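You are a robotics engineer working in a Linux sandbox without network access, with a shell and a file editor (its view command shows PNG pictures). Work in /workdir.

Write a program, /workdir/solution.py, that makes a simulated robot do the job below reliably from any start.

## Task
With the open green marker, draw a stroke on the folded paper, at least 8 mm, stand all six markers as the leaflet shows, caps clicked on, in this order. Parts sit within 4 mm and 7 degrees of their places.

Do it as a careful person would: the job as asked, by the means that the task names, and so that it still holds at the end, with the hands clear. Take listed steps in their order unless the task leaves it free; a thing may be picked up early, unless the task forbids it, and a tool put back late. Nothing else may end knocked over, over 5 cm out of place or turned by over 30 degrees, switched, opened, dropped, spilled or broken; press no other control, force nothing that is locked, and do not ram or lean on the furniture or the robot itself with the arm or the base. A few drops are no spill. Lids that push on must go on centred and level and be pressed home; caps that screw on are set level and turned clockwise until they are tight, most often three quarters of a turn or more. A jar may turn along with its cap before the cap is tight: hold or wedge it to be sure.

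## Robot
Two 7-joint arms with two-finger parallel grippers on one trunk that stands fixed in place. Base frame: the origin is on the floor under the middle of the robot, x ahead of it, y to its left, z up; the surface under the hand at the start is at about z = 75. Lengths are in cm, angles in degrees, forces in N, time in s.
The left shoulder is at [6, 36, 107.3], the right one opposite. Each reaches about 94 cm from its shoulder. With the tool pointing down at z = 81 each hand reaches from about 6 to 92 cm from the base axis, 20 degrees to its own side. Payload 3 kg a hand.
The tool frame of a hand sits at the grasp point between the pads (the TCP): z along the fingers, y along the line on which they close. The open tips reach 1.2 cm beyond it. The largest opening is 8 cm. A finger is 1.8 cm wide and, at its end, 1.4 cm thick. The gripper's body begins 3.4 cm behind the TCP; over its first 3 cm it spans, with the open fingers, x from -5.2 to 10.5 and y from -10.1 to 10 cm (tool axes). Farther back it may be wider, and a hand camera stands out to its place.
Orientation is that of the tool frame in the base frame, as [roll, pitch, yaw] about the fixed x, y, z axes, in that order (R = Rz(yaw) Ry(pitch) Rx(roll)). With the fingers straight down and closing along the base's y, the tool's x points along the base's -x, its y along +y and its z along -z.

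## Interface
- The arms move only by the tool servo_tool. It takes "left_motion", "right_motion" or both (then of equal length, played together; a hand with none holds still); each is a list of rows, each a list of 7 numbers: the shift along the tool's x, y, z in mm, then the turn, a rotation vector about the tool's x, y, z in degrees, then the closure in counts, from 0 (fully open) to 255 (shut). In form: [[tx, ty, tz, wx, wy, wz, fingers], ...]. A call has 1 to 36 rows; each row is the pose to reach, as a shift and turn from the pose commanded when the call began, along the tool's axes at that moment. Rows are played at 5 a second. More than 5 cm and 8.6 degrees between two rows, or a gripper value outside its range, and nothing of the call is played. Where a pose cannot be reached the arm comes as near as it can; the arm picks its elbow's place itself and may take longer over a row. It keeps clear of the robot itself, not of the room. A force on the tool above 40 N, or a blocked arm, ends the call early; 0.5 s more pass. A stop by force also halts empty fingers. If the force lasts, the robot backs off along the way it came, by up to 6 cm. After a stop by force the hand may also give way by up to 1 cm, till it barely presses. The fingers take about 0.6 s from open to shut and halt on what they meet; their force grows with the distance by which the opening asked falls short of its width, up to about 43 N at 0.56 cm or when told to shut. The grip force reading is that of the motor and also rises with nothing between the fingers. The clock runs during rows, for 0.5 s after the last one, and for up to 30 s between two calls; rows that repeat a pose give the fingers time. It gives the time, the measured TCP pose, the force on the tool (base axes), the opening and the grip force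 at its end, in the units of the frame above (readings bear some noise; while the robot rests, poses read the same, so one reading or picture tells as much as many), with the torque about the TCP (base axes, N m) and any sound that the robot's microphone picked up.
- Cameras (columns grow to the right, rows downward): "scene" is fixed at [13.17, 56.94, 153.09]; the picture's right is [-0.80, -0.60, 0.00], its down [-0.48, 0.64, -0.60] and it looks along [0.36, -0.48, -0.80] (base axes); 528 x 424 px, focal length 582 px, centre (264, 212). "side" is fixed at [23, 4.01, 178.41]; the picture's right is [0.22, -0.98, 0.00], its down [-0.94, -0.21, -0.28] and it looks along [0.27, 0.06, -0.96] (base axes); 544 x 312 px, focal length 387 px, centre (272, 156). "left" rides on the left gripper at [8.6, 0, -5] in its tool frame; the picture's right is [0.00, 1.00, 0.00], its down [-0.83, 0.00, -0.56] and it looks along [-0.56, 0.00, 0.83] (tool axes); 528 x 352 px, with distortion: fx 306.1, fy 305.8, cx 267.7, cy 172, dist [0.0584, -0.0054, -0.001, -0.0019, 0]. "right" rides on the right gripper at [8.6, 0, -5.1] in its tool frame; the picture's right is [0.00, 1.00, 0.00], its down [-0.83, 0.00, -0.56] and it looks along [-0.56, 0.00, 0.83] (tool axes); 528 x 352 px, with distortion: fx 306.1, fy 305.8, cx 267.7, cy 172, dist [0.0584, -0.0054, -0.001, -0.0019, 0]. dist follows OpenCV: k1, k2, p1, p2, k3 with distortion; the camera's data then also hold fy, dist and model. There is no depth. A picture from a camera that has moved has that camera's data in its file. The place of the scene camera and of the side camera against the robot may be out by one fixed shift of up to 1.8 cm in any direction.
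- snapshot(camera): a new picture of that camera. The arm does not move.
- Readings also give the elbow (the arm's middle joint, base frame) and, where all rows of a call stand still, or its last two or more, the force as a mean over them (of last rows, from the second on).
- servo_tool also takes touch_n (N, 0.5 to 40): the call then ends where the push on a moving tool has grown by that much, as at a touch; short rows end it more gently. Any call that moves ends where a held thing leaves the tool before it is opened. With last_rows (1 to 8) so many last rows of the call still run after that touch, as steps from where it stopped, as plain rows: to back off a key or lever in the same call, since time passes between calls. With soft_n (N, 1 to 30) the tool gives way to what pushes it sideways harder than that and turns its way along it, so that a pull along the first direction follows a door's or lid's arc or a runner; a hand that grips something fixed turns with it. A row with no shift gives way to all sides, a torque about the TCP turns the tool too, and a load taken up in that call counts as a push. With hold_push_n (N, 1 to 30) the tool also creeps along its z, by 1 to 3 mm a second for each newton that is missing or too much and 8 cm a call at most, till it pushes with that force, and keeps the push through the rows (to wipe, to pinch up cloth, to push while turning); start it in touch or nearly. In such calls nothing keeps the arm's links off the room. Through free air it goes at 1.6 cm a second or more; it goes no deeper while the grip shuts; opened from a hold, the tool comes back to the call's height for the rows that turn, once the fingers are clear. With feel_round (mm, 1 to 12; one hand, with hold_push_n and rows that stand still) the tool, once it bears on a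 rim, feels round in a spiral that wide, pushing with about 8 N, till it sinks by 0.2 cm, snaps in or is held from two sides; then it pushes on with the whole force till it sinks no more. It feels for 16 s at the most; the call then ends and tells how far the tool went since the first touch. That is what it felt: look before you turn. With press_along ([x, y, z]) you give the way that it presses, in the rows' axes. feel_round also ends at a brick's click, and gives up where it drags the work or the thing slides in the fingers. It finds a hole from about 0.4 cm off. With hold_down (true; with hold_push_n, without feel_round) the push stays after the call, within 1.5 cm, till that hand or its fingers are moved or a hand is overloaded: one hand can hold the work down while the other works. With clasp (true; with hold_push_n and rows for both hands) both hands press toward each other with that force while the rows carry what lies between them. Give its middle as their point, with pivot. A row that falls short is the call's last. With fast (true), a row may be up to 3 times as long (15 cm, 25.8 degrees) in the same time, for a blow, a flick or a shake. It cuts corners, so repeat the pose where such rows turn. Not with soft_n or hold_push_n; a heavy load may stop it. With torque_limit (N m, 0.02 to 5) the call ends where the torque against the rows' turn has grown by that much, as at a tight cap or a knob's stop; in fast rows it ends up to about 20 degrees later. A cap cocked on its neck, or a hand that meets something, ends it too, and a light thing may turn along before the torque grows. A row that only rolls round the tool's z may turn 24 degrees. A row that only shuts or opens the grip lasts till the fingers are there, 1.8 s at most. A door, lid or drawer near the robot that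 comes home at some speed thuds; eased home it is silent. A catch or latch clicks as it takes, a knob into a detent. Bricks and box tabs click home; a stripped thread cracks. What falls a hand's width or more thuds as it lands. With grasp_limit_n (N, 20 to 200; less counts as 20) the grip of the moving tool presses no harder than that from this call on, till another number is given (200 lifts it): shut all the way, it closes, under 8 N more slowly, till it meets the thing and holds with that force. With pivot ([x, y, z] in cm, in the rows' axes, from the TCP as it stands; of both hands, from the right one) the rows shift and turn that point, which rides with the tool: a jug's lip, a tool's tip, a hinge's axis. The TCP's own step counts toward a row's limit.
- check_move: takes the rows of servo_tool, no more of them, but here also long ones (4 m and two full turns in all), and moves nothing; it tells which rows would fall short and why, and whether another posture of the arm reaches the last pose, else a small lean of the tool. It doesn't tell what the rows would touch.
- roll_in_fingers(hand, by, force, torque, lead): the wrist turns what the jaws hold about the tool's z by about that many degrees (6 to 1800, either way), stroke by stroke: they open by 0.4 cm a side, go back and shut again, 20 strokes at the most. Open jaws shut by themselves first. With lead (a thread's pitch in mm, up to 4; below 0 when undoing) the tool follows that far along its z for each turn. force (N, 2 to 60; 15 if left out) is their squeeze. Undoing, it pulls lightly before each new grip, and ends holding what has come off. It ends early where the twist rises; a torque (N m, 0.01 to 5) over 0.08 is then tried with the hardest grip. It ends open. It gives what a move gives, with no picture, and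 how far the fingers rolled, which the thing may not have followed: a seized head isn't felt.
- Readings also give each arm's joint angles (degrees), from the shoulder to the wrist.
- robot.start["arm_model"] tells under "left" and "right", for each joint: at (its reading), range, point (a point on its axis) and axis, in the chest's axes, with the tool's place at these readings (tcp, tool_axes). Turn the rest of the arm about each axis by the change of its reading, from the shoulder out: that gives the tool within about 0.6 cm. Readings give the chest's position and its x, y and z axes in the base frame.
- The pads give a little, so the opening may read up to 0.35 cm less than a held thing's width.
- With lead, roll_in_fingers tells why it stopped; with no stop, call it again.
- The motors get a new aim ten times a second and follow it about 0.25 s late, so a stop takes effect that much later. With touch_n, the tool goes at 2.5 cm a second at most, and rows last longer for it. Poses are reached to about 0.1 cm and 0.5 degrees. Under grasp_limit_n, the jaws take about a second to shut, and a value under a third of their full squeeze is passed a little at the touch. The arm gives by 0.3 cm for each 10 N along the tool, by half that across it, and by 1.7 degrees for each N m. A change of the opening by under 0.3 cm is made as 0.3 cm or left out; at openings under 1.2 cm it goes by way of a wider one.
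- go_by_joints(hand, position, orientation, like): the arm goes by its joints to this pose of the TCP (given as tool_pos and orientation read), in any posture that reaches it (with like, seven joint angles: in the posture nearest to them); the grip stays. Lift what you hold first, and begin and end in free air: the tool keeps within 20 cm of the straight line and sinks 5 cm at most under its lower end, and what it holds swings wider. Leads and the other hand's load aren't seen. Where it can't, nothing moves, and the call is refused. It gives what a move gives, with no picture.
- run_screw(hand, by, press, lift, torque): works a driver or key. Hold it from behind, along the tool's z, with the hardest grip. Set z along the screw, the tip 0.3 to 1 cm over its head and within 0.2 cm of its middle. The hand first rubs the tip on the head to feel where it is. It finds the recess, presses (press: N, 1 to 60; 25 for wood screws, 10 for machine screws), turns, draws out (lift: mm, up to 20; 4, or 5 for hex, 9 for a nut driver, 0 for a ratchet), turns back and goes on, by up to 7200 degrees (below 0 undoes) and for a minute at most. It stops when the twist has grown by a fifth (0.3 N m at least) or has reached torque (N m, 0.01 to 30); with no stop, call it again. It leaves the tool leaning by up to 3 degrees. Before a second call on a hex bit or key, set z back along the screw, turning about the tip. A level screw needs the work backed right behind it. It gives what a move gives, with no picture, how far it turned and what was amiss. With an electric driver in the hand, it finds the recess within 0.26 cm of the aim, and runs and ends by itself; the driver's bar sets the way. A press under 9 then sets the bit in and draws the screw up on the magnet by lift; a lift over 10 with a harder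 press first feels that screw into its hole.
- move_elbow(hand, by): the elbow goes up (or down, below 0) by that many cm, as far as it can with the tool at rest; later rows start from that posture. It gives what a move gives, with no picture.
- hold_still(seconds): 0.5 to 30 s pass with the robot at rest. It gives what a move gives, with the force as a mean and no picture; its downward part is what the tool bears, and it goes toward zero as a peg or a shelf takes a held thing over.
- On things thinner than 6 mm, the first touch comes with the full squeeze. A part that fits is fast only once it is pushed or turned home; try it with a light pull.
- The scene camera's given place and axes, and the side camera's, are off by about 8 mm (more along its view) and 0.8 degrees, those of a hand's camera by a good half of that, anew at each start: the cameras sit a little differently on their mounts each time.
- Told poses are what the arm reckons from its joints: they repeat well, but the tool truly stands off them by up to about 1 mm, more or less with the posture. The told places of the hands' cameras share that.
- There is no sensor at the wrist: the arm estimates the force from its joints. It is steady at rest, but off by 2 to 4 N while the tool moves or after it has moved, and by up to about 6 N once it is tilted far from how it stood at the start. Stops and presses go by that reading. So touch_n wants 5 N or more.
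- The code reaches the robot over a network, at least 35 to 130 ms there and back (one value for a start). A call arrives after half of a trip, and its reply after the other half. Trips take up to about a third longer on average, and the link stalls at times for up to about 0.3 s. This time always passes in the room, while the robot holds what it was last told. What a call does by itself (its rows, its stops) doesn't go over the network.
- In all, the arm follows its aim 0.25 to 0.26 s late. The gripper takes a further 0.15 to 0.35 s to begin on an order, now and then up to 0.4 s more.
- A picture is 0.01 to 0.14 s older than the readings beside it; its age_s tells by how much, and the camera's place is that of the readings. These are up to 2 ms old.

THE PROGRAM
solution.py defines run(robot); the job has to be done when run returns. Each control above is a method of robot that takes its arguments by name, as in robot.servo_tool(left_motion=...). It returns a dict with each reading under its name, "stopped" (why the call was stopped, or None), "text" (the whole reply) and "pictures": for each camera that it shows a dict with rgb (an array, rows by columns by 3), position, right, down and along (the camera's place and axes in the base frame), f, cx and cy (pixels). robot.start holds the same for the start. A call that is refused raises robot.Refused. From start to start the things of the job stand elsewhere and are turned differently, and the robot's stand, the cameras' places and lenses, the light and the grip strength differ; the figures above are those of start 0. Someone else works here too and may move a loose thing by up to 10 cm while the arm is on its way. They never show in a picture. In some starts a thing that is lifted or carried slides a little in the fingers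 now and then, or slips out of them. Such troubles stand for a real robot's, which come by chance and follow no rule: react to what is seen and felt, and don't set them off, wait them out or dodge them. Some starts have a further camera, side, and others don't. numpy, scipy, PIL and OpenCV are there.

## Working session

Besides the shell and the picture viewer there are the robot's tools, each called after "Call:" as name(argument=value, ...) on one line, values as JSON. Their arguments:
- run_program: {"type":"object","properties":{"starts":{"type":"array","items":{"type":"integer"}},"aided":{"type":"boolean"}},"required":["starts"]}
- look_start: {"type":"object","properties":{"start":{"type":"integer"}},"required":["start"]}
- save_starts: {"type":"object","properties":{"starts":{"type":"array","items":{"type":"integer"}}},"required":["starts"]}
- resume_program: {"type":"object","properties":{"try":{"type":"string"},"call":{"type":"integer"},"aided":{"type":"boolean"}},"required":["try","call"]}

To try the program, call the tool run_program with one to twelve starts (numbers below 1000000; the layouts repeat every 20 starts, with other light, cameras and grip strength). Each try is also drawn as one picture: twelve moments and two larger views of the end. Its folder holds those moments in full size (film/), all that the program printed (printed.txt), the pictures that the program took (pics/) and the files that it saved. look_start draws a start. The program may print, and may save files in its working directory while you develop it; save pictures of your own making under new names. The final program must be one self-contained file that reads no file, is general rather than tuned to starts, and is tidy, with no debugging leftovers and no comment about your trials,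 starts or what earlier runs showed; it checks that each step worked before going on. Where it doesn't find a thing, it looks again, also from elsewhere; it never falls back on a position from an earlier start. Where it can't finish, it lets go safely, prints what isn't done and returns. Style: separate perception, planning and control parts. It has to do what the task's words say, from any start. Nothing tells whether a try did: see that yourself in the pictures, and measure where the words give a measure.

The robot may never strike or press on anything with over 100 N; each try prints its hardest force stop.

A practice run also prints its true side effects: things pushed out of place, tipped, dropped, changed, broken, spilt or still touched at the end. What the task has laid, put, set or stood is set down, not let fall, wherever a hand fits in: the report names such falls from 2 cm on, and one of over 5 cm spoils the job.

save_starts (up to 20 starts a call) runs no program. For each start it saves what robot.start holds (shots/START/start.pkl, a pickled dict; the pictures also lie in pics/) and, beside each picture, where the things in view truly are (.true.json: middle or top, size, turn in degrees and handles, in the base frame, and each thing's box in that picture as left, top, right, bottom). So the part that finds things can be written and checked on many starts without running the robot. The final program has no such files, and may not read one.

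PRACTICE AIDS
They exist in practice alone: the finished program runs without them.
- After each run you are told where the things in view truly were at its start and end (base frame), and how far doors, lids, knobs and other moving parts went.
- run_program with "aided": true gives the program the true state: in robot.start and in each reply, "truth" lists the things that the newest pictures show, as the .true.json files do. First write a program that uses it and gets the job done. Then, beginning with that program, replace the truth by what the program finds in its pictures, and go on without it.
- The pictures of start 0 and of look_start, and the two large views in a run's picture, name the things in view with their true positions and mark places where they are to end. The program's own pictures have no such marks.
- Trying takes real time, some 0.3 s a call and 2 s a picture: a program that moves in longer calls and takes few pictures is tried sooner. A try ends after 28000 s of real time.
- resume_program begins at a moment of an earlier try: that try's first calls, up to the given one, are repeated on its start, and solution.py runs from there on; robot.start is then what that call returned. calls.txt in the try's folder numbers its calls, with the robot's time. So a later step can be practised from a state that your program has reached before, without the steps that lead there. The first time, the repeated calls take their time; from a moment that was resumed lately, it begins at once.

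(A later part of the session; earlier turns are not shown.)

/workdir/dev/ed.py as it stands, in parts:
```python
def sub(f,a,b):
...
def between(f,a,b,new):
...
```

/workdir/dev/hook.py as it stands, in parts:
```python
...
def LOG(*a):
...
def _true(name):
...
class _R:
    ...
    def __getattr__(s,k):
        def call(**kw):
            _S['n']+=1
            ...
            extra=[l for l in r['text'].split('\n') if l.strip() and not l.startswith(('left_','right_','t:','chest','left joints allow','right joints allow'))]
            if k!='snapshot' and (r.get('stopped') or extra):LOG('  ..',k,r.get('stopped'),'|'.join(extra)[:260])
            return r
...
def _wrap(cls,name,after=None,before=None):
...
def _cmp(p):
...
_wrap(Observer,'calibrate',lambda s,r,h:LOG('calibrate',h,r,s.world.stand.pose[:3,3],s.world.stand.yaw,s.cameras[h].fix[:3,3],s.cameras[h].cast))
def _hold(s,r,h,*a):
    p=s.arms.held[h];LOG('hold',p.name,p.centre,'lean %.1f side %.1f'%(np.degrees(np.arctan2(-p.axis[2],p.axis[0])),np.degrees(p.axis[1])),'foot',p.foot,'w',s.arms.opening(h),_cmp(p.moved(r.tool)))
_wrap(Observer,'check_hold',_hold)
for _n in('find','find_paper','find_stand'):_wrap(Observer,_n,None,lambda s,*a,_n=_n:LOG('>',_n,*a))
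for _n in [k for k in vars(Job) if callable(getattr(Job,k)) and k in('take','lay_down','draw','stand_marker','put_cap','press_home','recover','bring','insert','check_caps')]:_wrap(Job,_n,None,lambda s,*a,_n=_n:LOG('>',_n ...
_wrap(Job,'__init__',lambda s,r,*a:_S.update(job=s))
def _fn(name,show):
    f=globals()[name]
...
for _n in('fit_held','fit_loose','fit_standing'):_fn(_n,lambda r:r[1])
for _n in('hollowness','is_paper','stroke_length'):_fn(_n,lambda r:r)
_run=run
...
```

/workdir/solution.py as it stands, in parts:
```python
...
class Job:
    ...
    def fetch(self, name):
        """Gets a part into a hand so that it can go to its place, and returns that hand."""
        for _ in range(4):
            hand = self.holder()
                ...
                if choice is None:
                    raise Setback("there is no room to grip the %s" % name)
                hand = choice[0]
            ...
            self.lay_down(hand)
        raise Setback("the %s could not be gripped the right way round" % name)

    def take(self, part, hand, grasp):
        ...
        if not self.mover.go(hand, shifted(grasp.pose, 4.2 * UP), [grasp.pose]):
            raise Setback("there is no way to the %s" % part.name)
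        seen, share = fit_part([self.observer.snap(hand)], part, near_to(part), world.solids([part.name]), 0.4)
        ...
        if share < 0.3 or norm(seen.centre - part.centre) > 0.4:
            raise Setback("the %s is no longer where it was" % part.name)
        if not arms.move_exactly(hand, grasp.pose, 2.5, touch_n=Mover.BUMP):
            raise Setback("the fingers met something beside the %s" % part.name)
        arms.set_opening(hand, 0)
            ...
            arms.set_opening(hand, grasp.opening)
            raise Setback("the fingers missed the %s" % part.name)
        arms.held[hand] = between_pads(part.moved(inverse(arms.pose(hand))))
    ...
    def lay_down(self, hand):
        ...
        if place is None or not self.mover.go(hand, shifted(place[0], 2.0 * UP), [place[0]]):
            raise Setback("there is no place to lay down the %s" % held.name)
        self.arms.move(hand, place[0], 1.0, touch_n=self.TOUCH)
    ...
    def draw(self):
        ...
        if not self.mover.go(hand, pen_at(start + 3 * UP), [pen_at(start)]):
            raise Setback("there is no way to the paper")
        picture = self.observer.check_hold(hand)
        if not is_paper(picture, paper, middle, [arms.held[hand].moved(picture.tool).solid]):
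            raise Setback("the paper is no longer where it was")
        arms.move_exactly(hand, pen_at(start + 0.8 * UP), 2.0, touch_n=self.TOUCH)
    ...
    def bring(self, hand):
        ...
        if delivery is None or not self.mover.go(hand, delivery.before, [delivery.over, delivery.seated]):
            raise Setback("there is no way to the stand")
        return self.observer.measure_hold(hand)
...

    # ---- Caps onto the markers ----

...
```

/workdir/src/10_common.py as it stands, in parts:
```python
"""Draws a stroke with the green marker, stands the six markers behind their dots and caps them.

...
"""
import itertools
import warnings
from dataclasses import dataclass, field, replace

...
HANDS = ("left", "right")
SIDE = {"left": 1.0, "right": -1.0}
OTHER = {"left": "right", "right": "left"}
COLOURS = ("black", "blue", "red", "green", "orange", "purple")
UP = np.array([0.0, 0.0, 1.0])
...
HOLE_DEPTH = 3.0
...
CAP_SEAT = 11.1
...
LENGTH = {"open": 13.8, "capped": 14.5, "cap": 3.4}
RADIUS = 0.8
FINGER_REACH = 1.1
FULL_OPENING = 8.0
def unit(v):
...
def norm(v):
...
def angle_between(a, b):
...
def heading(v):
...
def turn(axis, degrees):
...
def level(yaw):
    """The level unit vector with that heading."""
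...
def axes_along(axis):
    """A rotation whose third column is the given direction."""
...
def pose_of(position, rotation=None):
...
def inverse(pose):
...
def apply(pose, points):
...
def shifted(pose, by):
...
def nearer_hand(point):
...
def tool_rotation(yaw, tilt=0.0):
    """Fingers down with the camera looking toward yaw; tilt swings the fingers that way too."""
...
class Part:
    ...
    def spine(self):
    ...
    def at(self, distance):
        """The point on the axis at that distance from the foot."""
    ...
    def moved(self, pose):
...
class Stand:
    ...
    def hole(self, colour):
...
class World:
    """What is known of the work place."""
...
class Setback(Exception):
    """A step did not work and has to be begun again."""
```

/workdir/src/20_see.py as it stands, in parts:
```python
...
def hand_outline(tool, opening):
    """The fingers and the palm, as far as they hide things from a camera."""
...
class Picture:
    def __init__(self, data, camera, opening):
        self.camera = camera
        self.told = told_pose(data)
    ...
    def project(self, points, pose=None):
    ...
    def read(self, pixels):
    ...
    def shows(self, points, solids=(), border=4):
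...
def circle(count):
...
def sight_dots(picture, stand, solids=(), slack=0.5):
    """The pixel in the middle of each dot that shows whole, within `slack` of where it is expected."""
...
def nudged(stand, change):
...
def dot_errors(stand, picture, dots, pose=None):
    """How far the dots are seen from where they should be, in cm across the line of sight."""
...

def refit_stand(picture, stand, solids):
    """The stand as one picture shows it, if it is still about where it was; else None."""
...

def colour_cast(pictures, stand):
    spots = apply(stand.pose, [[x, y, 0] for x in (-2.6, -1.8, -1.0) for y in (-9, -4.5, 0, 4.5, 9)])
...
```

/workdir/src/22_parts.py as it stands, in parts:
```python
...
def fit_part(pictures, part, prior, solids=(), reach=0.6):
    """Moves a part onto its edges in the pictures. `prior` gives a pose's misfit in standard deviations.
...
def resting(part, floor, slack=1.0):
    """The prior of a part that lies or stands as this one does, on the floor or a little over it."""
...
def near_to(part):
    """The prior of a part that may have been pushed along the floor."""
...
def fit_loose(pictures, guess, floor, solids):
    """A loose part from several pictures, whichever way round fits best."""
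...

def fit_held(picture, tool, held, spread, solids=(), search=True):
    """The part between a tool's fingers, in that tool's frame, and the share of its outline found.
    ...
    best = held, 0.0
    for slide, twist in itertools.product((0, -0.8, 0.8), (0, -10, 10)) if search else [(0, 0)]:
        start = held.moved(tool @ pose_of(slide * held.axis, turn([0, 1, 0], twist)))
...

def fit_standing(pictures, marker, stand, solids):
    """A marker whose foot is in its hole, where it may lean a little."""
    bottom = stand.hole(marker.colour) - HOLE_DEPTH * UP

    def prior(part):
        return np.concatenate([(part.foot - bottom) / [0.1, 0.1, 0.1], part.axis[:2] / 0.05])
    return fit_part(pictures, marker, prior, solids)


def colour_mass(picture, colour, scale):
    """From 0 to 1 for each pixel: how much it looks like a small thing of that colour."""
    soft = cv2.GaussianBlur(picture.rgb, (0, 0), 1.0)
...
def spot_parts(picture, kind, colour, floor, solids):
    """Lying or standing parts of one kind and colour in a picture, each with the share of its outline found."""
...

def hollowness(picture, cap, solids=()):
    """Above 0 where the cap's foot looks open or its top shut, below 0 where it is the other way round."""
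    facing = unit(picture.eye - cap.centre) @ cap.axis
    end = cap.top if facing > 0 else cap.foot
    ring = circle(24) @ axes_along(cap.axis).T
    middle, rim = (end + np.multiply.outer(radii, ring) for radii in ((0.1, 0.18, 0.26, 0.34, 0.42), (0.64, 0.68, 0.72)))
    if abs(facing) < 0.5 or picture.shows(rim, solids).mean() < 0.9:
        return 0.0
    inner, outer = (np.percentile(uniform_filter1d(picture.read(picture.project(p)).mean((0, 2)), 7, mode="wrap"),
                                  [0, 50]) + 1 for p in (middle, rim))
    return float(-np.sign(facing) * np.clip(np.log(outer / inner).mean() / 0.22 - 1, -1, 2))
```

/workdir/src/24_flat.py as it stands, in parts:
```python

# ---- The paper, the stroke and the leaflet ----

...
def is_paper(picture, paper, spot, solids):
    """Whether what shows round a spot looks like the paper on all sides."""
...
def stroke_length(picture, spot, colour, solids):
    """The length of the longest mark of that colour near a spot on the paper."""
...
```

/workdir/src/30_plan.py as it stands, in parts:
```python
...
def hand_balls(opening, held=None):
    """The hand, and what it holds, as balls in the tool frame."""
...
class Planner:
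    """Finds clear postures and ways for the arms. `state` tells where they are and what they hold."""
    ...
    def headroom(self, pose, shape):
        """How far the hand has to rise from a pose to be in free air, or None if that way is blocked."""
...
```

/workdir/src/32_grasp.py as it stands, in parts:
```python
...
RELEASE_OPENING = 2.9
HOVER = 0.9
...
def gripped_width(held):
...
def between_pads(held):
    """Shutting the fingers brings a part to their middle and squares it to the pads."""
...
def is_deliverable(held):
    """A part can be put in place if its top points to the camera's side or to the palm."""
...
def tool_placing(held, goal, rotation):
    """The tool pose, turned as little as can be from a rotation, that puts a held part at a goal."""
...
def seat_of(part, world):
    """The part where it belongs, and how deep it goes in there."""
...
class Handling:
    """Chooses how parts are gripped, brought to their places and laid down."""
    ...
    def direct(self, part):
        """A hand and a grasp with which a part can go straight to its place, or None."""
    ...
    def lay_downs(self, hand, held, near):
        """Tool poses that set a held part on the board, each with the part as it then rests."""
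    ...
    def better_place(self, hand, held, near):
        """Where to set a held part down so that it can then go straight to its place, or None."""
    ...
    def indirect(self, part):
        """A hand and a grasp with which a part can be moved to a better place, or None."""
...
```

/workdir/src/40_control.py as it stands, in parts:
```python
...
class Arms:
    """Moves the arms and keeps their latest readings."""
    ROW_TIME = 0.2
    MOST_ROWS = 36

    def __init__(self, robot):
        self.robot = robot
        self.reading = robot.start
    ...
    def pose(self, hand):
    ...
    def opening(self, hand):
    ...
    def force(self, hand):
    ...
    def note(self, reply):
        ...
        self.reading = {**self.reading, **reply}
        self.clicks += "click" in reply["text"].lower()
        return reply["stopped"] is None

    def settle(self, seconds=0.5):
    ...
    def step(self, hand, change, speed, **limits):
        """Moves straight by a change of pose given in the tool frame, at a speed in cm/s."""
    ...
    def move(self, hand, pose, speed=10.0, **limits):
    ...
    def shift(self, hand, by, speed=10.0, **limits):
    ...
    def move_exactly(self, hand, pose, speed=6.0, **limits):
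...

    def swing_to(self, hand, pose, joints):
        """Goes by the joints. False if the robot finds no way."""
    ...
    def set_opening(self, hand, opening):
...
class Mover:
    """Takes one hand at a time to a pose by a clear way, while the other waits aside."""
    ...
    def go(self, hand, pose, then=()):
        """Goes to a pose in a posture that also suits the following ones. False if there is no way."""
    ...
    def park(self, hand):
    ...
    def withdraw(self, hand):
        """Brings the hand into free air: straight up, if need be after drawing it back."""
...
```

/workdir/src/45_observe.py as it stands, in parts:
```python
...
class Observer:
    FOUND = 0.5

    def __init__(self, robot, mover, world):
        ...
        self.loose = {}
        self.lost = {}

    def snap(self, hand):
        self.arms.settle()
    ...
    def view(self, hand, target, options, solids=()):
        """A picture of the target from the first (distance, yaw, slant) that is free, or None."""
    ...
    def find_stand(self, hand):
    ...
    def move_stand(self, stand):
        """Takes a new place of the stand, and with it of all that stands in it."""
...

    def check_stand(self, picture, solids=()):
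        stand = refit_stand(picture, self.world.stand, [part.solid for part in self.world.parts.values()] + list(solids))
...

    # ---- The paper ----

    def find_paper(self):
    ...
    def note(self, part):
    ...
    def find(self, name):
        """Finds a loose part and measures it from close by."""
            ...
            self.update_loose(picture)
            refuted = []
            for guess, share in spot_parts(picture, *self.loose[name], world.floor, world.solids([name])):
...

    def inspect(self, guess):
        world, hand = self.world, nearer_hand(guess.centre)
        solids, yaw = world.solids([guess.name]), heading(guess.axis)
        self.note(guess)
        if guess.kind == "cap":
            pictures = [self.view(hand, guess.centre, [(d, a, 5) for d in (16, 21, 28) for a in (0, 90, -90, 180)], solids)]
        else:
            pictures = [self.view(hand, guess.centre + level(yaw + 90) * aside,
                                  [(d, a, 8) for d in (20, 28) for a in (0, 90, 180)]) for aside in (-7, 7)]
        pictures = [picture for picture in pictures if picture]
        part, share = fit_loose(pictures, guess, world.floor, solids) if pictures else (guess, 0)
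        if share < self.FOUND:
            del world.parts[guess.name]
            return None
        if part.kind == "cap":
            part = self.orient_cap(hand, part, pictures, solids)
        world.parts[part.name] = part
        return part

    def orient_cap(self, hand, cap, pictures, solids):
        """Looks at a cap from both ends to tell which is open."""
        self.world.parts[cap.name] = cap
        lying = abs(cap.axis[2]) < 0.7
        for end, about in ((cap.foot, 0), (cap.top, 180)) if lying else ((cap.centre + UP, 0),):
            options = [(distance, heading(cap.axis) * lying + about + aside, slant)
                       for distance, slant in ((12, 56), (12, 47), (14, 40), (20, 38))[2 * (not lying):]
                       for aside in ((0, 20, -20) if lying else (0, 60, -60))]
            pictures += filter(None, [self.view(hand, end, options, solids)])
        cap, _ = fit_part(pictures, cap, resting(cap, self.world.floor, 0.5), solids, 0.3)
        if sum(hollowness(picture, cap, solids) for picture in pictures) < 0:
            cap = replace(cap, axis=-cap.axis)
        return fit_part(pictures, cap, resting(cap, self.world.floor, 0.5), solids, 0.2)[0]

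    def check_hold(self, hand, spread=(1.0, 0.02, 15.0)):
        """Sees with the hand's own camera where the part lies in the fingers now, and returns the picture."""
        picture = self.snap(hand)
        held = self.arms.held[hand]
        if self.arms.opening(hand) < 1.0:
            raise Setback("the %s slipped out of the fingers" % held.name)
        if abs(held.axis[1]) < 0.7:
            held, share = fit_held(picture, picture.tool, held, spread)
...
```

```bash
cd /workdir && python3 - <<'E'
exec(open('dev/ed.py').read())
# ---- perception
between('22_parts.py','def hollowness(',None,'''def hollowness(picture, cap, solids=()):
    """Above 0 where the cap's foot looks open or its top shut, below 0 where it is the other way round.

    An open end is darker in its middle than on its rim, and much darker than the cap's side.
    """
    toward = unit(picture.eye - cap.centre)
    facing = toward @ cap.axis
    end = cap.top if facing > 0 else cap.foot
    ring = circle(24) @ axes_along(cap.axis).T
    middle, rim = (end + np.multiply.outer(radii, ring) for radii in ((0.1, 0.18, 0.26, 0.34, 0.42), (0.62, 0.65)))
    if abs(facing) < 0.5 or picture.shows(rim, solids).mean() < 0.9:
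        return 0.0
    inner, outer = (np.percentile(uniform_filter1d(picture.read(picture.project(p)).mean((0, 2)), 7, mode="wrap"),
                                  [0, 50]) + 1 for p in (middle, rim))
    flank = cap.spine[:, None] + RADIUS * ring[np.argsort(ring @ toward)[-7:]]
    side = np.median(picture.read(picture.project(flank)).mean(-1)) + 1
    sunk = np.log(outer / inner).mean() + np.clip(0.45 * (np.log(side / inner[0]) - 1.5), -0.12, 0.6)
    return float(-np.sign(facing) * max(sunk / 0.27 - 1, -1.5))
''')
sub('22_parts.py','def fit_held(picture, tool, held, spread, solids=(), search=True):','def fit_held(picture, tool, held, spread, solids=()):')
sub('22_parts.py','itertools.product((0, -0.8, 0.8), (0, -10, 10)) if search else [(0, 0)]:','itertools.product((0, -0.8, 0.8), (0, -10, 10)):')
between('22_parts.py','def fit_standing(','def colour_mass','''def fit_standing(pictures, marker, stand, solids):
    """A marker whose foot is in its hole, where it may lean a little, and the share of its outline found."""
    bottom = stand.hole(marker.colour) - HOLE_DEPTH * UP

    def prior(part):
        return np.concatenate([(part.foot - bottom) / [0.08, 0.08, 0.1], part.axis[:2] / 0.02])
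    part, share = fit_part(pictures, marker, prior, solids)
    return (part, share) if norm(part.foot - bottom) < 0.4 and angle_between(part.axis, UP) < 5 else (marker, 0.0)


''')
between('20_see.py','def refit_stand(','def colour_cast','''def stand_change(pictures, stand, solids):
    """By how much the stand has to be nudged to fit the pictures, or None if it is not about there."""
    sightings = [(picture, sight_dots(picture, stand, solids, 0.8)) for picture in pictures]
    sightings = [(picture, dots) for picture, dots in sightings if dots]
    if sum(len(dots) for _, dots in sightings) < 3:
        return None

    def errors(x):
        return np.concatenate([dot_errors(nudged(stand, x), *sighting) for sighting in sightings] + [x[2:] * [3, 0.03]])
    fit = least_squares(errors, np.zeros(4), loss="soft_l1", f_scale=0.1)
    return fit.x if np.sqrt(np.mean(fit.fun ** 2)) < 0.15 else None


''')
sub('20_see.py','''    def __init__(self, data, camera, opening):
        self.camera = camera''','''    def __init__(self, data, camera, opening):
        self.camera = camera''')
# ---- control
sub('40_control.py','''        self.clicks += "click" in reply["text"].lower()
''','''        self.clicks += bool(re.search("heard.*(snap|click)", reply["text"]))
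''')
sub('10_common.py','import itertools\n','import itertools\nimport re\n')
sub('40_control.py','''    MOST_ROWS = 36
''','''    MOST_ROWS = 36
    TOUCH = 9.0
    FIRM_PUSH = 31.0
''')
sub('40_control.py','''    def swing_to(self''','''    def feel(self, hand, way, distance, speed):
        """Goes along a direction until something is in the way, and returns how far short it stayed.

        The force is only an estimate, so a touch counts when it is felt twice at the same place.
        """
        goal, rest = self.pose(hand)[:3, 3] @ way + distance, distance
        for _ in range(6):
            free = self.shift(hand, rest * way, speed, touch_n=self.TOUCH)
            before, rest = rest, goal - self.pose(hand)[:3, 3] @ way
            if free or rest < 0.15 or before - rest < 0.15:
                break
        return rest

    def press(self, hand, way):
        """Pushes ever harder until there is a click, and eases off. True if it clicked."""
        clicks, start, asked = self.clicks, self.pose(hand)[:3, 3] @ way, 0.0
        while self.clicks == clicks and -self.force(hand) @ way < self.FIRM_PUSH and asked < 3.2:
            if not self.shift(hand, 0.22 * way, 0.6):
                return self.clicks > clicks
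            asked += 0.22
        self.shift(hand, (self.pose(hand)[:3, 3] @ way - start - asked) * way, 2.0)
        return self.clicks > clicks

    def swing_to(self''')
# ---- observer
between('45_observe.py','    def check_stand(','    # ---- The paper','''    def check_stand(self, pictures, hand):
        """True if the pictures show the stand where it was. If not, that hand finds it anew."""
        world = self.world
        change = stand_change(pictures, world.stand, self.hiding())
        if change is not None and norm(change * [1, 1, 1, 0.15]) < 0.4:
            self.move_stand(nudged(world.stand, change * [0.25, 0.25, 0, 0.15]))
            return True
        pictures = [self.find_stand(hand)]
        for yaw in (-40, 40):
            options = [(distance, world.stand.yaw + yaw, slant) for distance in (28, 35, 42) for slant in (20, 5)]
            pictures += filter(None, [self.view(hand, world.stand.pose[:3, 3], options)])
        change = stand_change(pictures, world.stand, self.hiding())
        if change is not None:
            self.move_stand(nudged(world.stand, change))
        return False

    def hiding(self, without=()):
        """The parts, loose or held, as things that may be in a camera's way."""
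        parts = [part for name, part in self.world.parts.items() if name not in without]
        parts += [held.moved(self.arms.pose(hand)) for hand, held in self.arms.held.items() if held]
        return [part.solid for part in parts]

    def see_standing(self, marker, pictures):
        """Whether the pictures show a marker standing in its hole; notes how it leans."""
        marker, share = fit_standing(pictures, marker, self.world.stand, self.world.solids([marker.name]) + self.hiding([marker.name]))
        if share > self.FOUND:
            self.world.parts[marker.name] = marker
        return share > self.FOUND

    def confirm_standing(self, marker):
        """Looks from the front, and if need be from both sides, whether a marker stands in its hole."""
        for yaw in (0, -35, 35):
            options = [(distance, self.world.stand.yaw + yaw, slant) for distance in (22, 28) for slant in (50, 35)]
            picture = self.view(nearer_hand(marker.centre), marker.at(CAP_SEAT), options)
            if picture and self.see_standing(marker, [picture]):
                return True
        return False

''')
between('45_observe.py','            refuted = []','    def inspect(','''            found = spot_parts(picture, *self.loose[name], world.floor, world.solids([name]))
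            refuted = []
            for guess, share in sorted(found, key=lambda f: hint is not None and norm(f[0].centre - hint) > 2):
                if share > self.LIKELY and all(norm(guess.centre - spot) > 2 for spot in refuted):
                    part = self.inspect(guess)
                    if part:
                        return part
                    refuted.append(guess.centre)
        raise Setback("the %s was not found" % name)

''')
between('45_observe.py','    def inspect(',None,'''    def inspect(self, guess):
        """Measures a supposed part from several sides. None if it is no such part."""
        world, hand = self.world, nearer_hand(guess.centre)
        solids, yaw = world.solids([guess.name]), heading(guess.axis)
        self.note(guess)
        if guess.kind == "cap":
            pictures = [self.view(hand, guess.centre, [(d, a, 5) for d in (16, 21, 28) for a in (0, 90, -90, 180)], solids)]
        else:
            pictures = [self.view(hand, guess.centre + level(yaw + 90) * aside,
                                  [(d, a, 8) for d in (20, 28) for a in (0, 90, 180)]) for aside in (-7, 7)]
        pictures = [picture for picture in pictures if picture]
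        part, share = fit_loose(pictures, guess, world.floor, solids) if pictures else (guess, 0)
        if part.kind == "cap" and share > self.LIKELY:
            part, share = self.orient_cap(hand, part, pictures, solids)
        if share < self.FOUND:
            del world.parts[guess.name]
            return None
        world.parts[part.name] = part
        return part

    def orient_cap(self, hand, cap, pictures, solids):
        """Looks at a cap from both ends to tell which is open. Returns it and the share of its outline found."""
        self.world.parts[cap.name] = cap
        lying = abs(cap.axis[2]) < 0.7
        for end, about in ((cap.foot, 0), (cap.top, 180)) if lying else ((cap.centre + UP, 0),):
            options = [(distance, heading(cap.axis) * lying + about + aside, slant)
                       for distance, slant in ((12, 56), (12, 47), (14, 40), (20, 38), (24, 22))[2 * (not lying):]
                       for aside in ((0, 20, -20) if lying else (0, 60, -60, 120, -120, 180))]
            pictures += filter(None, [self.view(hand, end, options, solids)])
        if len(pictures) < 2:
            return cap, 0.0
        cap, _ = fit_part(pictures, cap, resting(cap, self.world.floor, 0.5), solids, 0.3)
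        votes = sum(hollowness(picture, cap, solids) for picture in pictures)
        laid = self.laid.get(cap.name)
        if laid and norm(laid.centre - cap.centre) < 1.5:
            votes += 1.5 * laid.axis @ cap.axis
        cap = replace(cap, axis=cap.axis if votes >= 0 else -cap.axis)
        return fit_part(pictures, cap, resting(cap, self.world.floor, 0.5), solids, 0.2)

    # ---- Parts in the fingers ----

    def check_hold(self, hand):
        """Looks at a held part with the hand's own camera. Returns the picture and whether the part has slid."""
        picture = self.snap(hand)
        held = self.arms.held[hand]
        if self.arms.opening(hand) < 1.0:
            raise Setback("the %s slipped out of the fingers" % held.name)
        if abs(held.axis[1]) > 0.7:
            return picture, False
        seen, share = fit_held(picture, picture.tool, held, (1.0, 0.02, 15.0))
        ray = unit(held.top - picture.camera.mount[:3, 3])
        slid = share > self.LIKELY and norm(np.cross(seen.top - held.top, ray)) > 0.13
        LOG("  own", seen, norm(np.cross(seen.top - held.top, ray)), slid)
        if slid:
            self.arms.held[hand] = seen
        return picture, slid

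    def measure_hold(self, hand):
        """Sees from the side, with the other hand, how a held part leans, and then where it is.

        Returns the pictures, that of the hand's own camera first.
        """
        arms, world = self.arms, self.world
        own, _ = self.check_hold(hand)
        tool, held = arms.pose(hand), arms.held[hand]
        yaw = heading(tool[:3, 1] * tool[1, 1] * SIDE[hand])
        options = [(distance, yaw + aside, slant) for distance in (29, 36) for slant in (72, 60) for aside in (0, -20, 20)]
        side = self.view(OTHER[hand], apply(tool, held.centre), options, world.solids())
        if side is None:
            return [own]
        held, share = fit_held(side, tool, held, (1.0, 0.5, 15.0), world.solids() + hand_outline(tool, arms.opening(hand)))
        LOG("  side", held)
        if share > self.FOUND:
            seen, share = fit_held(own, own.tool, held, (0.1, 0.1, 0.05))
            arms.held[hand] = seen if share > self.LIKELY and norm(seen.centre - held.centre) < 0.4 else held
        return [own, side]
''')
sub('45_observe.py','''    FOUND = 0.5
''','''    """A part is worth a closer look, or counts as found, where so much of its outline shows."""
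    LIKELY = 0.38
    FOUND = 0.5
''')
sub('45_observe.py','''        self.lost = {}
''','''        self.lost = {}
        self.laid = {}
''')
E
cat > src/50_job.py <<'E'
# ======================================================================================
# The job
# ======================================================================================

class Job:
    TRIES = 4
    PEN_SLOPE = 32.0
    STROKE = 2.2
    SHORTEST_STROKE = 1.1

    def __init__(self, robot):
        self.troubles = (Setback, robot.Refused)
        self.world = World()
        self.arms = Arms(robot)
        self.planner = Planner(robot.start, self.world, self.arms)
        self.handling = Handling(self.planner)
        self.mover = Mover(self.arms, self.planner)
        self.observer = Observer(robot, self.mover, self.world)
        self.observer.loose = {c + " marker": ("capped" if c == "purple" else "open", c) for c in COLOURS}
        self.observer.loose.update({c + " cap": ("cap", c) for c in COLOURS if c != "purple"})
        self.clicked = {"purple"}

    # ---- Taking and laying down ----

    def holder(self):
        return next((hand for hand in HANDS if self.arms.held[hand] is not None), None)

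    def fetch(self, name):
        """Gets a part into a hand so that it can go to its place, and returns that hand."""
        for _ in range(4):
            hand = self.holder()
            if hand is None:
                part = self.observer.find(name)
                choice = self.handling.direct(part) or self.handling.indirect(part)
                if choice is None:
                    raise Setback("there is no room to grip the %s" % name)
                hand = choice[0]
                self.take(part, *choice)
            held = self.arms.held[hand]
            if held.name == name and is_deliverable(held) and self.handling.delivery(hand, held):
                return hand
            self.lay_down(hand)
        raise Setback("the %s could not be gripped the right way round" % name)

    def take(self, part, hand, grasp):
        arms, world = self.arms, self.world
        self.mover.withdraw(hand)
        arms.set_opening(hand, grasp.opening)
        if not self.mover.go(hand, shifted(grasp.pose, 4.2 * UP), [grasp.pose]):
            raise Setback("there is no way to the %s" % part.name)
        seen, share = fit_part([self.observer.snap(hand)], part, near_to(part), world.solids([part.name]), 0.4)
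        LOG("pre", part.name, seen.centre - part.centre, share)
        if share < 0.3 or norm(seen.centre - part.centre) > 0.4:
            raise Setback("the %s is no longer where it was" % part.name)
        if not arms.move_exactly(hand, grasp.pose, 2.5, touch_n=Mover.BUMP):
            raise Setback("the fingers met something beside the %s" % part.name)
        arms.set_opening(hand, 0)
        arms.settle()
        if abs(arms.opening(hand) + 0.15 - gripped_width(grasp.held)) > 0.45:
            arms.set_opening(hand, grasp.opening)
            raise Setback("the fingers missed the %s" % part.name)
        arms.held[hand] = between_pads(part.moved(inverse(arms.pose(hand))))
        del world.parts[part.name]
        LOG("gripped", arms.held[hand], arms.opening(hand))
        arms.shift(hand, 2.5 * UP, 3.0)
        self.observer.check_hold(hand)

    def let_go(self, hand, opening):
        self.arms.set_opening(hand, opening)
        self.arms.settle()
        self.arms.held[hand] = None

    def clear_out(self, hand):
        self.mover.withdraw(hand)
        if self.arms.held[hand] is None and self.arms.closure[hand] > 0:
            rise = self.planner.headroom(self.arms.pose(hand), hand_balls(FULL_OPENING))
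            if rise:
                self.arms.shift(hand, rise * UP)
            self.arms.set_opening(hand, FULL_OPENING)

    def lay_down(self, hand):
        held, near = self.arms.held[hand], self.arms.pose(hand)[:3, 3]
        place = self.handling.better_place(hand, held, near) or next(self.handling.lay_downs(hand, held, near), None)
        if place is None or not self.mover.go(hand, shifted(place[0], 2.0 * UP), [place[0]]):
            raise Setback("there is no place to lay down the %s" % held.name)
        self.arms.feel(hand, -UP, self.arms.pose(hand)[2, 3] - place[0][2, 3], 1.0)
        self.let_go(hand, gripped_width(held) + 1.3)
        self.world.parts[held.name] = self.observer.laid[held.name] = place[1]
        self.arms.shift(hand, 4 * UP, 4.0)
        self.clear_out(hand)

    # ---- The stroke ----

    def draw(self):
        """Pulls the leaning marker over the paper, each time a little lower, until a stroke shows."""
        arms, observer = self.arms, self.observer
        observer.find_paper()
        hand = self.fetch("green marker")
        paper = self.world.paper
        way = level(heading(paper.pose[:3, 0] * np.sign(paper.pose[0, 0])))
        middle = paper.pose[:3, 3]
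        start = middle + way * self.STROKE / 2
        axis = turn(np.cross(UP, way), self.PEN_SLOPE) @ way

        def pen_at(point):
            held = arms.held[hand]
            goal = replace(held, centre=point - axis * held.length / 2, axis=axis)
            return tool_placing(held, goal, tool_rotation(heading(way) + 180))
        if not self.mover.go(hand, pen_at(start + 3 * UP), [pen_at(start)]):
            raise Setback("there is no way to the paper")
        if not is_paper(observer.check_hold(hand)[0], paper, middle, observer.hiding()):
            raise Setback("the paper is no longer where it was")
        for depth in (0.08, 0.23, 0.38, 0.53):
            arms.move_exactly(hand, pen_at(start + UP), 3.0)
            arms.feel(hand, -UP, 1 + depth, 0.8)
            LOG("pen", arms.held[hand].moved(arms.pose(hand)).top, arms.force(hand))
            arms.shift(hand, -self.STROKE * way, 1.0)
            LOG("pen", arms.held[hand].moved(arms.pose(hand)).top, arms.force(hand))
            arms.shift(hand, 1.2 * UP, 2.0)
            arms.move(hand, pen_at(middle + 4 * UP + 6 * way + 3 * np.cross(UP, way)), 5.0)
            if stroke_length(observer.check_hold(hand)[0], middle, "green", observer.hiding()) > self.SHORTEST_STROKE:
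                return
        raise Setback("the marker left no stroke")

    # ---- Bringing a part into its place ----

    def bring(self, hand):
        """Holds the part in front of its place and measures both."""
        arms, observer = self.arms, self.observer
        for _ in range(2):
            delivery = self.handling.delivery(hand, arms.held[hand])
            if delivery is None or not self.mover.go(hand, delivery.before, [delivery.over, delivery.seated]):
                raise Setback("there is no way to the stand")
            pictures = observer.measure_hold(hand)
            if observer.check_stand(pictures, OTHER[hand]):
                break
        held = arms.held[hand]
        if held.kind == "cap":
            observer.see_standing(self.world.parts[held.colour + " marker"], pictures)
            if hollowness(pictures[0], held.moved(pictures[0].tool)) < -0.7:
                arms.held[hand] = replace(held, axis=-held.axis)
                raise Setback("the %s is upside down" % held.name)

    def set_in(self, hand, spare):
        """Lowers the part until it is `spare` over its seat; where it is held up, tries a little aside."""
        arms = self.arms
        for _ in range(3):
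            self.bring(hand)
            goal, depth = seat_of(arms.held[hand], self.world)
            over = shifted(tool_placing(arms.held[hand], goal, arms.pose(hand)[:3, :3]), (depth + HOVER) * goal.axis)
            arms.shift(hand, max(0, over[2, 3] - arms.pose(hand)[2, 3]) * UP)
            arms.move_exactly(hand, over, 5.0)
            if not self.observer.check_hold(hand)[1]:
                break
        for aside in ((0, 0, 0), (0.2, 0, 0), (-0.2, 0, 0), (0, 0.2, 0), (0, -0.2, 0)):
            if any(aside):
                arms.move_exactly(hand, shifted(over, aside), 2.0)
            short = arms.feel(hand, -goal.axis, depth + HOVER - spare, 1.0)
            LOG("in", aside, short, arms.held[hand].moved(arms.pose(hand)).foot - goal.foot, arms.force(hand))
            if short < 0.5 and arms.opening(hand) > 1.0:
                return goal
            arms.move(hand, shifted(over, aside), 3.0)
            if self.observer.check_hold(hand)[1]:
                break
        raise Setback("the %s did not go into its place" % goal.name)

    def leave(self, hand, marker):
        """Lets go of a marker or of its cap, and sees whether it stands."""
        self.let_go(hand, RELEASE_OPENING)
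        self.world.parts[marker.name] = marker
        self.arms.step(hand, pose_of([0, 0, -6]), 4.0)
        self.clear_out(hand)
        return self.observer.see_standing(marker, [self.observer.snap(hand)]) or self.observer.confirm_standing(marker)

    def stand_marker(self, colour):
        name = colour + " marker"
        hand = self.fetch(name)
        if not self.leave(hand, self.set_in(hand, 0.0)):
            self.observer.lost[name] = self.world.parts.pop(name).foot
            raise Setback("the %s does not stand" % name)
        del self.observer.loose[name]

    def put_cap(self, colour):
        name, world = colour + " cap", self.world
        if name in self.observer.loose:
            hand = self.fetch(name)
            clicks = self.arms.clicks
            goal = self.set_in(hand, 0.2)
            if self.arms.clicks > clicks or self.arms.press(hand, -goal.axis):
                self.clicked.add(colour)
            LOG("pressed", colour in self.clicked, self.arms.held[hand].moved(self.arms.pose(hand)).foot - goal.foot, self.arms.force(hand))
            bare = world.parts[colour + " marker"]
            if not self.leave(hand, replace(bare, kind="capped", centre=bare.at(LENGTH["capped"] / 2))):
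                world.parts[bare.name], self.observer.lost[name] = bare, bare.foot
                self.clicked.discard(colour)
                raise Setback("the %s is not on its marker" % name)
            del self.observer.loose[name]
        if colour not in self.clicked:
            self.press_home(world.parts[colour + " marker"])

    def press_home(self, marker):
        """Presses on a cap that has not clicked yet, from above with shut fingers."""
        arms, hand = self.arms, nearer_hand(marker.centre)
        arms.set_opening(hand, 0)
        poses = [pose_of(marker.top + (FINGER_REACH + 1.5) * UP, tool_rotation(self.world.stand.yaw + yaw)) for yaw in (0, 90, -90)]
        if not any(self.mover.go(hand, pose) and arms.move_exactly(hand, pose) for pose in poses):
            raise Setback("there is no way to the %s" % marker.name)
        clicks = arms.clicks
        arms.feel(hand, -UP, 1.4, 1.0)
        if arms.clicks == clicks and not arms.press(hand, -UP):
            raise Setback("the cap of the %s did not click" % marker.name)
        self.clicked.add(marker.colour)
        self.clear_out(hand)

    # ---- The whole ----

    def attempt(self, step, *what):
        for _ in range(self.TRIES):
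            try:
                self.recover()
                step(*what)
                return True
            except self.troubles as trouble:
                print("Setback:", trouble)
        return False

    def recover(self):
        """Notes what has slipped out of the fingers, and brings the hands into free air."""
        arms = self.arms
        if self.holder():
            arms.settle(1.0)
        for hand in HANDS:
            if arms.held[hand] is not None and arms.opening(hand) < 1.0:
                self.observer.lost[arms.held[hand].name] = np.array([*arms.pose(hand)[:2, 3], self.world.floor + RADIUS])
                arms.held[hand] = None
            self.clear_out(hand)

    def each(self, step, colours):
        """Takes a step for each colour, those that fail once more at the end. Returns those left."""
        for _ in range(2):
            colours = [colour for colour in colours if not self.attempt(step, colour)]
        return colours

    def work(self):
        """Does the job in its order and returns what is not done."""
        if not (self.attempt(self.observer.survey) and self.attempt(self.draw)):
            return ["the stroke", "the markers", "the caps"]
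        order = ["green", "orange", "blue", "red", "black", "purple"]
        lying = self.each(self.stand_marker, order)
        bare = self.each(self.put_cap, [colour for colour in order if colour not in lying])
        return ["the %s marker" % colour for colour in lying] + ["the %s cap" % colour for colour in bare]

    def rest(self):
        if self.holder():
            self.lay_down(self.holder())
        for hand in HANDS:
            self.mover.park(hand)


def run(robot):
    job = Job(robot)
    undone = job.work()
    job.attempt(job.rest)
    print("Not done: " + ", ".join(undone) if undone else "The stroke is drawn and all six markers stand capped.")
E
python3 - <<'E'
s=open('/workdir/dev/hook.py').read()
a=s.index('def _hold(');b=s.index("for _n in('find',")
s=s[:a]+'''def _hold(s,r,h,*a):
    p=s.arms.held[h];LOG('hold',p.name,p.centre,'lean %.1f side %.1f'%(np.degrees(np.arctan2(-p.axis[2],p.axis[0])),np.degrees(p.axis[1])),'w',s.arms.opening(h),_cmp(p.moved(r[0].tool)))
_wrap(Observer,'check_hold',_hold)
_wrap(Observer,'measure_hold',_hold)
_wrap(Observer,'see_standing',lambda s,r,m,p:LOG('standing',r,s.world.parts.get(m.name),_true(m.name) and _true(m.name)['centre']))
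_wrap(Arms,'shift',lambda s,r,h,*a:sys._getframe(2).f_code.co_name=='press' and LOG('   F',s.force(h),s.pose(h)[:3,3]))
'''+s[b:]
s=s.replace("for _n in('hollowness','is_paper','stroke_length')","for _n in('hollowness','is_paper','stroke_length','stand_change')").replace("'recover',","")
s=s.replace("LOG('  ..',k,r.get('stopped'),'|'.join(extra)[:260])","LOG('  ..',k,'|'.join(extra)[:200] or r.get('stopped'))")
open('/workdir/dev/hook.py','w').write(s)
E
dev/build.sh dev/hook.py; cat dev/t6.py
```

```text
2016 solution.py
from lib import *
import json
class St:
    held={h:None for h in HANDS}
    def joints(s,h):return np.array([0,-10,0,125,0,60,0.])
    def opening(s,h):return 8.
for k in map(int,sys.argv[1:]):
    S=pickle.load(open(f'shots/{k}/start.pkl','rb'));T={}
    for f in glob.glob(f'shots/{k}/**/*.true.json',recursive=True):
        j=json.load(open(f))
        for t in (j if isinstance(j,list) else j.get('things',j.get('truth'))):T[t['name']]=t
    c=np.array(T['marker stand']['centre']);W=World(floor=75.9,stand=Stand(pose_of(c+UP*2.1),COLOURS),parts=tparts(T),board=pose_of([c[0]-9,c[1],75.9]),paper=Paper(pose_of([c[0]-16,c[1],75.9]),0))
    for col,y in zip(('green','black','orange','purple','red','blue'),(21,26.5,32,-21,-26.5,-32)):
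        p=Part('capped' if col=='purple' else 'open',col,np.array([c[0]-15.6,c[1]+y,77.5]),level(0));W.parts[p.name]=p
        W.cradles[p.name]=cradle_under(p,75.9)
    l=T.get('marker stand leaflet',dict(yaw=-90,centre=c+[20,10,0]));R=turn(UP,l['yaw']+90);W.leaflet=leaflet_room(pose_of(np.array([*l['centre'][:2],75])-R[:,0]*9.65,R),48)
    P=Planner(S,W,St());H=Handling(P);out=[]
    def do(n,p):
        t0=time.time();r=H.direct(p)
        if r:
            d=H.delivery(r[0],r[1].held);a=np.degrees(np.arctan2(-r[1].held.axis[2],r[1].held.axis[0]))
            return '%s %s a%.0f g%.1f '%(n[:3],r[0][0],a,r[1].cost)+('d%.1f y%.0f b%.0f'%(d.cost,heading(d.seated[:3,2]),norm((d.before-d.over)[:3,3])) if d else 'FLAKY')+(' %.0fs'%(time.time()-t0) if time.time()-t0>3 else '')
        r=H.indirect(p)
        return '%s %s %.0fs'%(n[:3],'IND %s %s g%.1f'%(r[0][0],r[1].held.axis.round(1),r[1].cost) if r else 'NONE',time.time()-t0)
    for col in('green','orange','blue','red','black','purple'):
        n=col+' marker';out.append(do(n,W.parts[n]));W.parts[n]=seat_of(W.parts[n],W)[0]
    print(k,c[:2],' | '.join(out));out=[]
    for n,p in list(W.parts.items()):
        if p.kind=='cap':out+=[do(n,q) for q in ([p,replace(p,axis=-p.axis)] if p.axis[2]<.5 else [p])]
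    print('     ',' | '.join(out),flush=True)
```

Call:
run_program(starts=[2,3,8,10], aided=true)

```text
start 2: the program ran to its end; ended at 1273 s after 835 calls; force stops 0; side effects: none; picture: runs/009_start2/film.png
truly, at the start (base frame, cm): open green marker middle [42.4, 17.0, 77.5], turned -90.0 degrees; folded paper middle [42.0, -3.9, 76.0], its own corners [[35.7, -0.3, 75.9], [35.7, -7.4, 76.1], [48.1, -7.7, 76.1], [48.1, 0.0, 75.9]], 40% lying open; open black marker middle [42.4, 22.5, 77.5], turned -90.0 degrees; open blue marker middle [42.4, -36.0, 77.5], turned -90.0 degrees; open red marker middle [42.4, -30.5, 77.5], turned -90.0 degrees; open orange marker middle [42.4, 28.0, 77.5], turned -90.0 degrees; capped purple marker middle [42.8, -25.0, 77.5], turned -90.0 degrees; loose black cap middle [51.3, -20.1, 76.7], turned -2.0 degrees; loose blue cap middle [61.1, 24.4, 76.7], turned -20.0 degrees; loose red cap middle [54.8, 16.1, 76.7], turned -14.0 degrees; loose green cap middle [59.6, -31.9, 76.7], turned 13.0 degrees; loose orange cap middle [47.8, -39.6, 76.7], turned -84.0 degrees; marker stand middle [58.0, -4.0, 78.0], turned -90.0 degrees; marker stand leaflet middle [78.6, 4.0, 88.3], turned -84.0 degrees; trying board middle [49.0, -4.0, 76.3], turned -90.0 degrees; small whiteboard middle [68.5, 50.0, 75.4], turned -87.0 degrees
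truly, at the end (base frame, cm): open green marker middle [58.6, -6.2, 84.0], turned -90.0 degrees; folded paper middle [42.0, -3.9, 76.0], its own corners [[35.7, -0.3, 75.9], [35.7, -7.4, 76.1], [48.1, -7.7, 76.1], [48.1, 0.0, 75.9]], 40% lying open; open black marker middle [58.6, 7.3, 84.0], turned -90.0 degrees; open blue marker middle [58.7, 2.8, 84.0], turned -90.0 degrees; open red marker middle [58.7, -1.7, 84.0], turned -90.0 degrees; open orange marker middle [58.6, -10.7, 84.0], turned -90.0 degrees; capped purple marker middle [58.7, -15.2, 84.3], turned -90.0 degrees; loose black cap middle [58.6, 7.3, 89.9], turned -166.0 degrees; loose blue cap middle [58.7, 2.8, 89.9], turned -163.0 degrees; loose red cap middle [58.7, -1.7, 89.9], turned 168.0 degrees; loose green cap middle [58.6, -6.2, 89.9], turned 168.0 degrees; loose orange cap middle [58.6, -10.7, 89.9], turned -166.0 degrees
truly, parts that move: top desk drawer slides from 0 (shut) to 340 (open) mm: 0 at the start, 0 to 0 on the way, 0 at the end
Setback: there is no room to grip the black cap
Setback: there is no room to grip the black cap
The stroke is drawn and all six markers stand capped.

start 3: the program ran to its end; ended at 1256 s after 809 calls; force stops 0; side effects: none; picture: runs/009_start3/film.png
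truly, at the start (base frame, cm): open green marker middle [47.4, 7.0, 77.5], turned -90.0 degrees; folded paper middle [47.0, -13.9, 76.0], its own corners [[40.7, -10.3, 75.9], [40.7, -17.4, 76.1], [53.1, -17.7, 76.1], [53.1, -10.0, 75.9]], 40% lying open; open black marker middle [47.4, 12.5, 77.5], turned -90.0 degrees; open blue marker middle [47.4, -46.0, 77.5], turned -90.0 degrees; open red marker middle [47.4, -40.5, 77.5], turned -90.0 degrees; open orange marker middle [47.4, 18.0, 77.5], turned -90.0 degrees; capped purple marker middle [47.7, -35.0, 77.5], turned -90.0 degrees; loose black cap middle [58.8, -34.3, 76.7], turned 14.0 degrees; loose blue cap middle [60.0, 12.8, 76.7], turned 33.0 degrees; loose red cap middle [65.9, 7.5, 76.7], turned 87.0 degrees; loose green cap middle [58.6, -43.6, 76.7], turned 20.0 degrees; loose orange cap middle [60.9, -48.5, 76.7], turned 62.0 degrees; trying board middle [54.0, -14.0, 76.3], turned -90.0 degrees; marker stand middle [63.0, -14.0, 78.0], turned -90.0 degrees
truly, at the end (base frame, cm): open green marker middle [63.6, -16.2, 84.0], turned -90.0 degrees; folded paper middle [46.9, -13.9, 76.0], its own corners [[40.6, -10.3, 75.9], [40.7, -17.4, 76.1], [53.1, -17.7, 76.1], [53.0, -10.0, 75.9]], 39% lying open; open black marker middle [63.6, -2.7, 84.0], turned -90.0 degrees; open blue marker middle [63.6, -7.2, 84.0], turned -91.0 degrees; open red marker middle [63.6, -11.7, 84.0], turned -90.0 degrees; open orange marker middle [63.5, -20.7, 84.0], turned -90.0 degrees; capped purple marker middle [63.6, -25.2, 84.3], turned -96.0 degrees; loose black cap middle [63.6, -2.7, 89.9], turned 163.0 degrees; loose blue cap middle [63.6, -7.2, 89.9], turned -167.0 degrees; loose red cap middle [65.9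, 7.5, 76.7], turned 87.0 degrees; loose green cap middle [63.6, -16.2, 89.9], turned 157.0 degrees; loose orange cap middle [63.5, -20.7, 89.9], turned 156.0 degrees
truly, parts that move: top desk drawer slides from 0 (shut) to 340 (open) mm: 0 at the start, 0 to 0 on the way, 0 at the end
Setback: there is no room to grip the red cap
Setback: there is no room to grip the red cap
Setback: there is no room to grip the red cap
Setback: there is no room to grip the red cap
Setback: the fingers met something beside the black cap
Setback: there is no room to grip the red cap
Setback: there is no room to grip the red cap
Setback: there is no room to grip the red cap
Setback: there is no room to grip the red cap
Not done: the red cap

start 8: the program ran to its end; ended at 1200 s after 775 calls; force stops 0; side effects: none; picture: runs/009_start8/film.png
truly, at the start (base frame, cm): open green marker middle [42.4, 22.0, 77.5], turned -90.0 degrees; folded paper middle [42.0, 1.1, 76.0], its own corners [[35.7, 4.7, 75.9], [35.7, -2.4, 76.1], [48.1, -2.7, 76.1], [48.1, 5.0, 75.9]], 40% lying open; open black marker middle [42.4, 27.5, 77.5], turned -90.0 degrees; open blue marker middle [42.4, -31.0, 77.5], turned -90.0 degrees; open red marker middle [42.4, -25.5, 77.5], turned -90.0 degrees; open orange marker middle [42.4, 33.0, 77.5], turned -90.0 degrees; capped purple marker middle [42.7, -20.0, 77.5], turned -90.0 degrees; loose black cap middle [53.5, -17.1, 76.7], turned 53.0 degrees; loose blue cap middle [54.5, 27.2, 76.7], turned -39.0 degrees; loose red cap middle [61.2, 19.8, 76.7], turned 56.0 degrees; loose green cap middle [60.1, -26.5, 76.7], turned -77.0 degrees; loose orange cap middle [53.9, -28.8, 76.7], turned 20.0 degrees; marker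 stand leaflet middle [81.3, 10.6, 88.3], turned -90.0 degrees; marker stand middle [58.0, 1.0, 78.0], turned -90.0 degrees; small whiteboard middle [68.5, 55.0, 75.4], turned -87.0 degrees; trying board middle [49.0, 1.0, 76.3], turned -90.0 degrees
truly, at the end (base frame, cm): open green marker middle [58.7, -1.3, 84.0], turned -89.0 degrees; folded paper middle [42.0, 1.1, 76.0], its own corners [[35.7, 4.7, 75.9], [35.8, -2.4, 76.1], [48.2, -2.7, 76.1], [48.1, 5.0, 75.9]], 39% lying open; open black marker middle [58.6, 12.2, 84.0], turned -90.0 degrees; open blue marker middle [58.7, 7.7, 84.0], turned -90.0 degrees; open red marker middle [58.6, 3.2, 84.0], turned -89.0 degrees; open orange marker middle [58.5, -5.8, 84.0], turned -90.0 degrees; capped purple marker middle [58.7, -10.3, 84.3], turned -90.0 degrees; loose black cap middle [58.6, 12.2, 89.9], turned -168.0 degrees; loose blue cap middle [58.7, 7.7, 89.9], turned 163.0 degrees; loose red cap middle [58.6, 3.2, 89.9], turned -168.0 degrees; loose green cap middle [58.7, -1.3, 89.9], turned 162.0 degrees; loose orange cap middle [58.5, -5.8, 89.9], turned -168.0 degrees
truly, parts that move: plus key slides from 0 (shut) to 2 (open) mm: -0 at the start, -0 to -0 on the way, -0 at the end; minus key slides from 0 (shut) to 2 (open) mm: -0 at the start, -0 to -0 on the way, -0 at the end
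Setback: the fingers met something beside the black cap
Setback: the fingers met something beside the black cap
The stroke is drawn and all six markers stand capped.

start 10: the program ran to its end; ended at 1120 s after 733 calls; force stops 0; side effects: none; picture: runs/009_start10/film.png
truly, at the start (base frame, cm): open green marker middle [37.4, 22.0, 77.5], turned -90.0 degrees; folded paper middle [37.0, 1.1, 76.0], its own corners [[30.7, 4.7, 75.9], [30.7, -2.4, 76.1], [43.1, -2.7, 76.1], [43.1, 5.0, 75.9]], 40% lying open; open black marker middle [37.4, 27.5, 77.5], turned -90.0 degrees; open blue marker middle [37.4, -31.0, 77.5], turned -90.0 degrees; open red marker middle [37.4, -25.5, 77.5], turned -90.0 degrees; open orange marker middle [37.4, 33.0, 77.5], turned -90.0 degrees; capped purple marker middle [37.7, -20.0, 77.5], turned -90.0 degrees; loose black cap middle [48.6, -15.8, 76.7], turned 69.0 degrees; loose blue cap middle [54.1, 28.9, 76.7], turned -1.0 degrees; loose red cap middle [52.3, 21.8, 76.7], turned 23.0 degrees; loose green cap middle [47.2, -25.4, 76.7], turned 26.0 degrees; loose orange cap middle [42.5, -35.3, 76.7], turned -11.0 degrees; marker stand leaflet middle [74.8, 9.1, 88.3], turned -88.0 degrees; marker cap middle [93.3, -36.9, 86.9], turned 130.0 degrees; marker stand middle [53.0, 1.0, 78.0], turned -90.0 degrees; marker cap middle [94.9, -37.1, 86.6], turned 28.0 degrees
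truly, at the end (base frame, cm): open green marker middle [53.7, -1.3, 84.0], turned -90.0 degrees; folded paper middle [37.0, 1.1, 76.0], its own corners [[30.7, 4.7, 75.9], [30.7, -2.4, 76.1], [43.1, -2.7, 76.1], [43.1, 5.0, 75.9]], 40% lying open; open black marker middle [53.6, 12.2, 84.0], turned -86.0 degrees; open blue marker middle [53.6, 7.7, 84.0], turned -90.0 degrees; open red marker middle [53.7, 3.3, 84.0], turned -90.0 degrees; open orange marker middle [53.6, -5.8, 84.0], turned -90.0 degrees; capped purple marker middle [53.7, -10.3, 84.3], turned -90.0 degrees; loose black cap middle [53.6, 12.2, 89.9], turned 176.0 degrees; loose blue cap middle [53.6, 7.7, 89.9], turned 172.0 degrees; loose red cap middle [53.7, 3.3, 89.9], turned -167.0 degrees; loose green cap middle [53.7, -1.3, 89.9], turned 164.0 degrees; loose orange cap middle [53.6, -5.8, 89.9], turned -165.0 degrees; small whiteboard middle [63.5, 55.0, 75.4], turned -87.0 degrees
truly, parts that move: top desk drawer slides from 0 (shut) to 340 (open) mm: 0 at the start, 0 to 0 on the way, 0 at the end; left cabinet drawer slides from 0 (shut) to 330 (open) mm: 0 at the start, 0 to 0 on the way, 0 at the end
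The stroke is drawn and all six markers stand capped.
```

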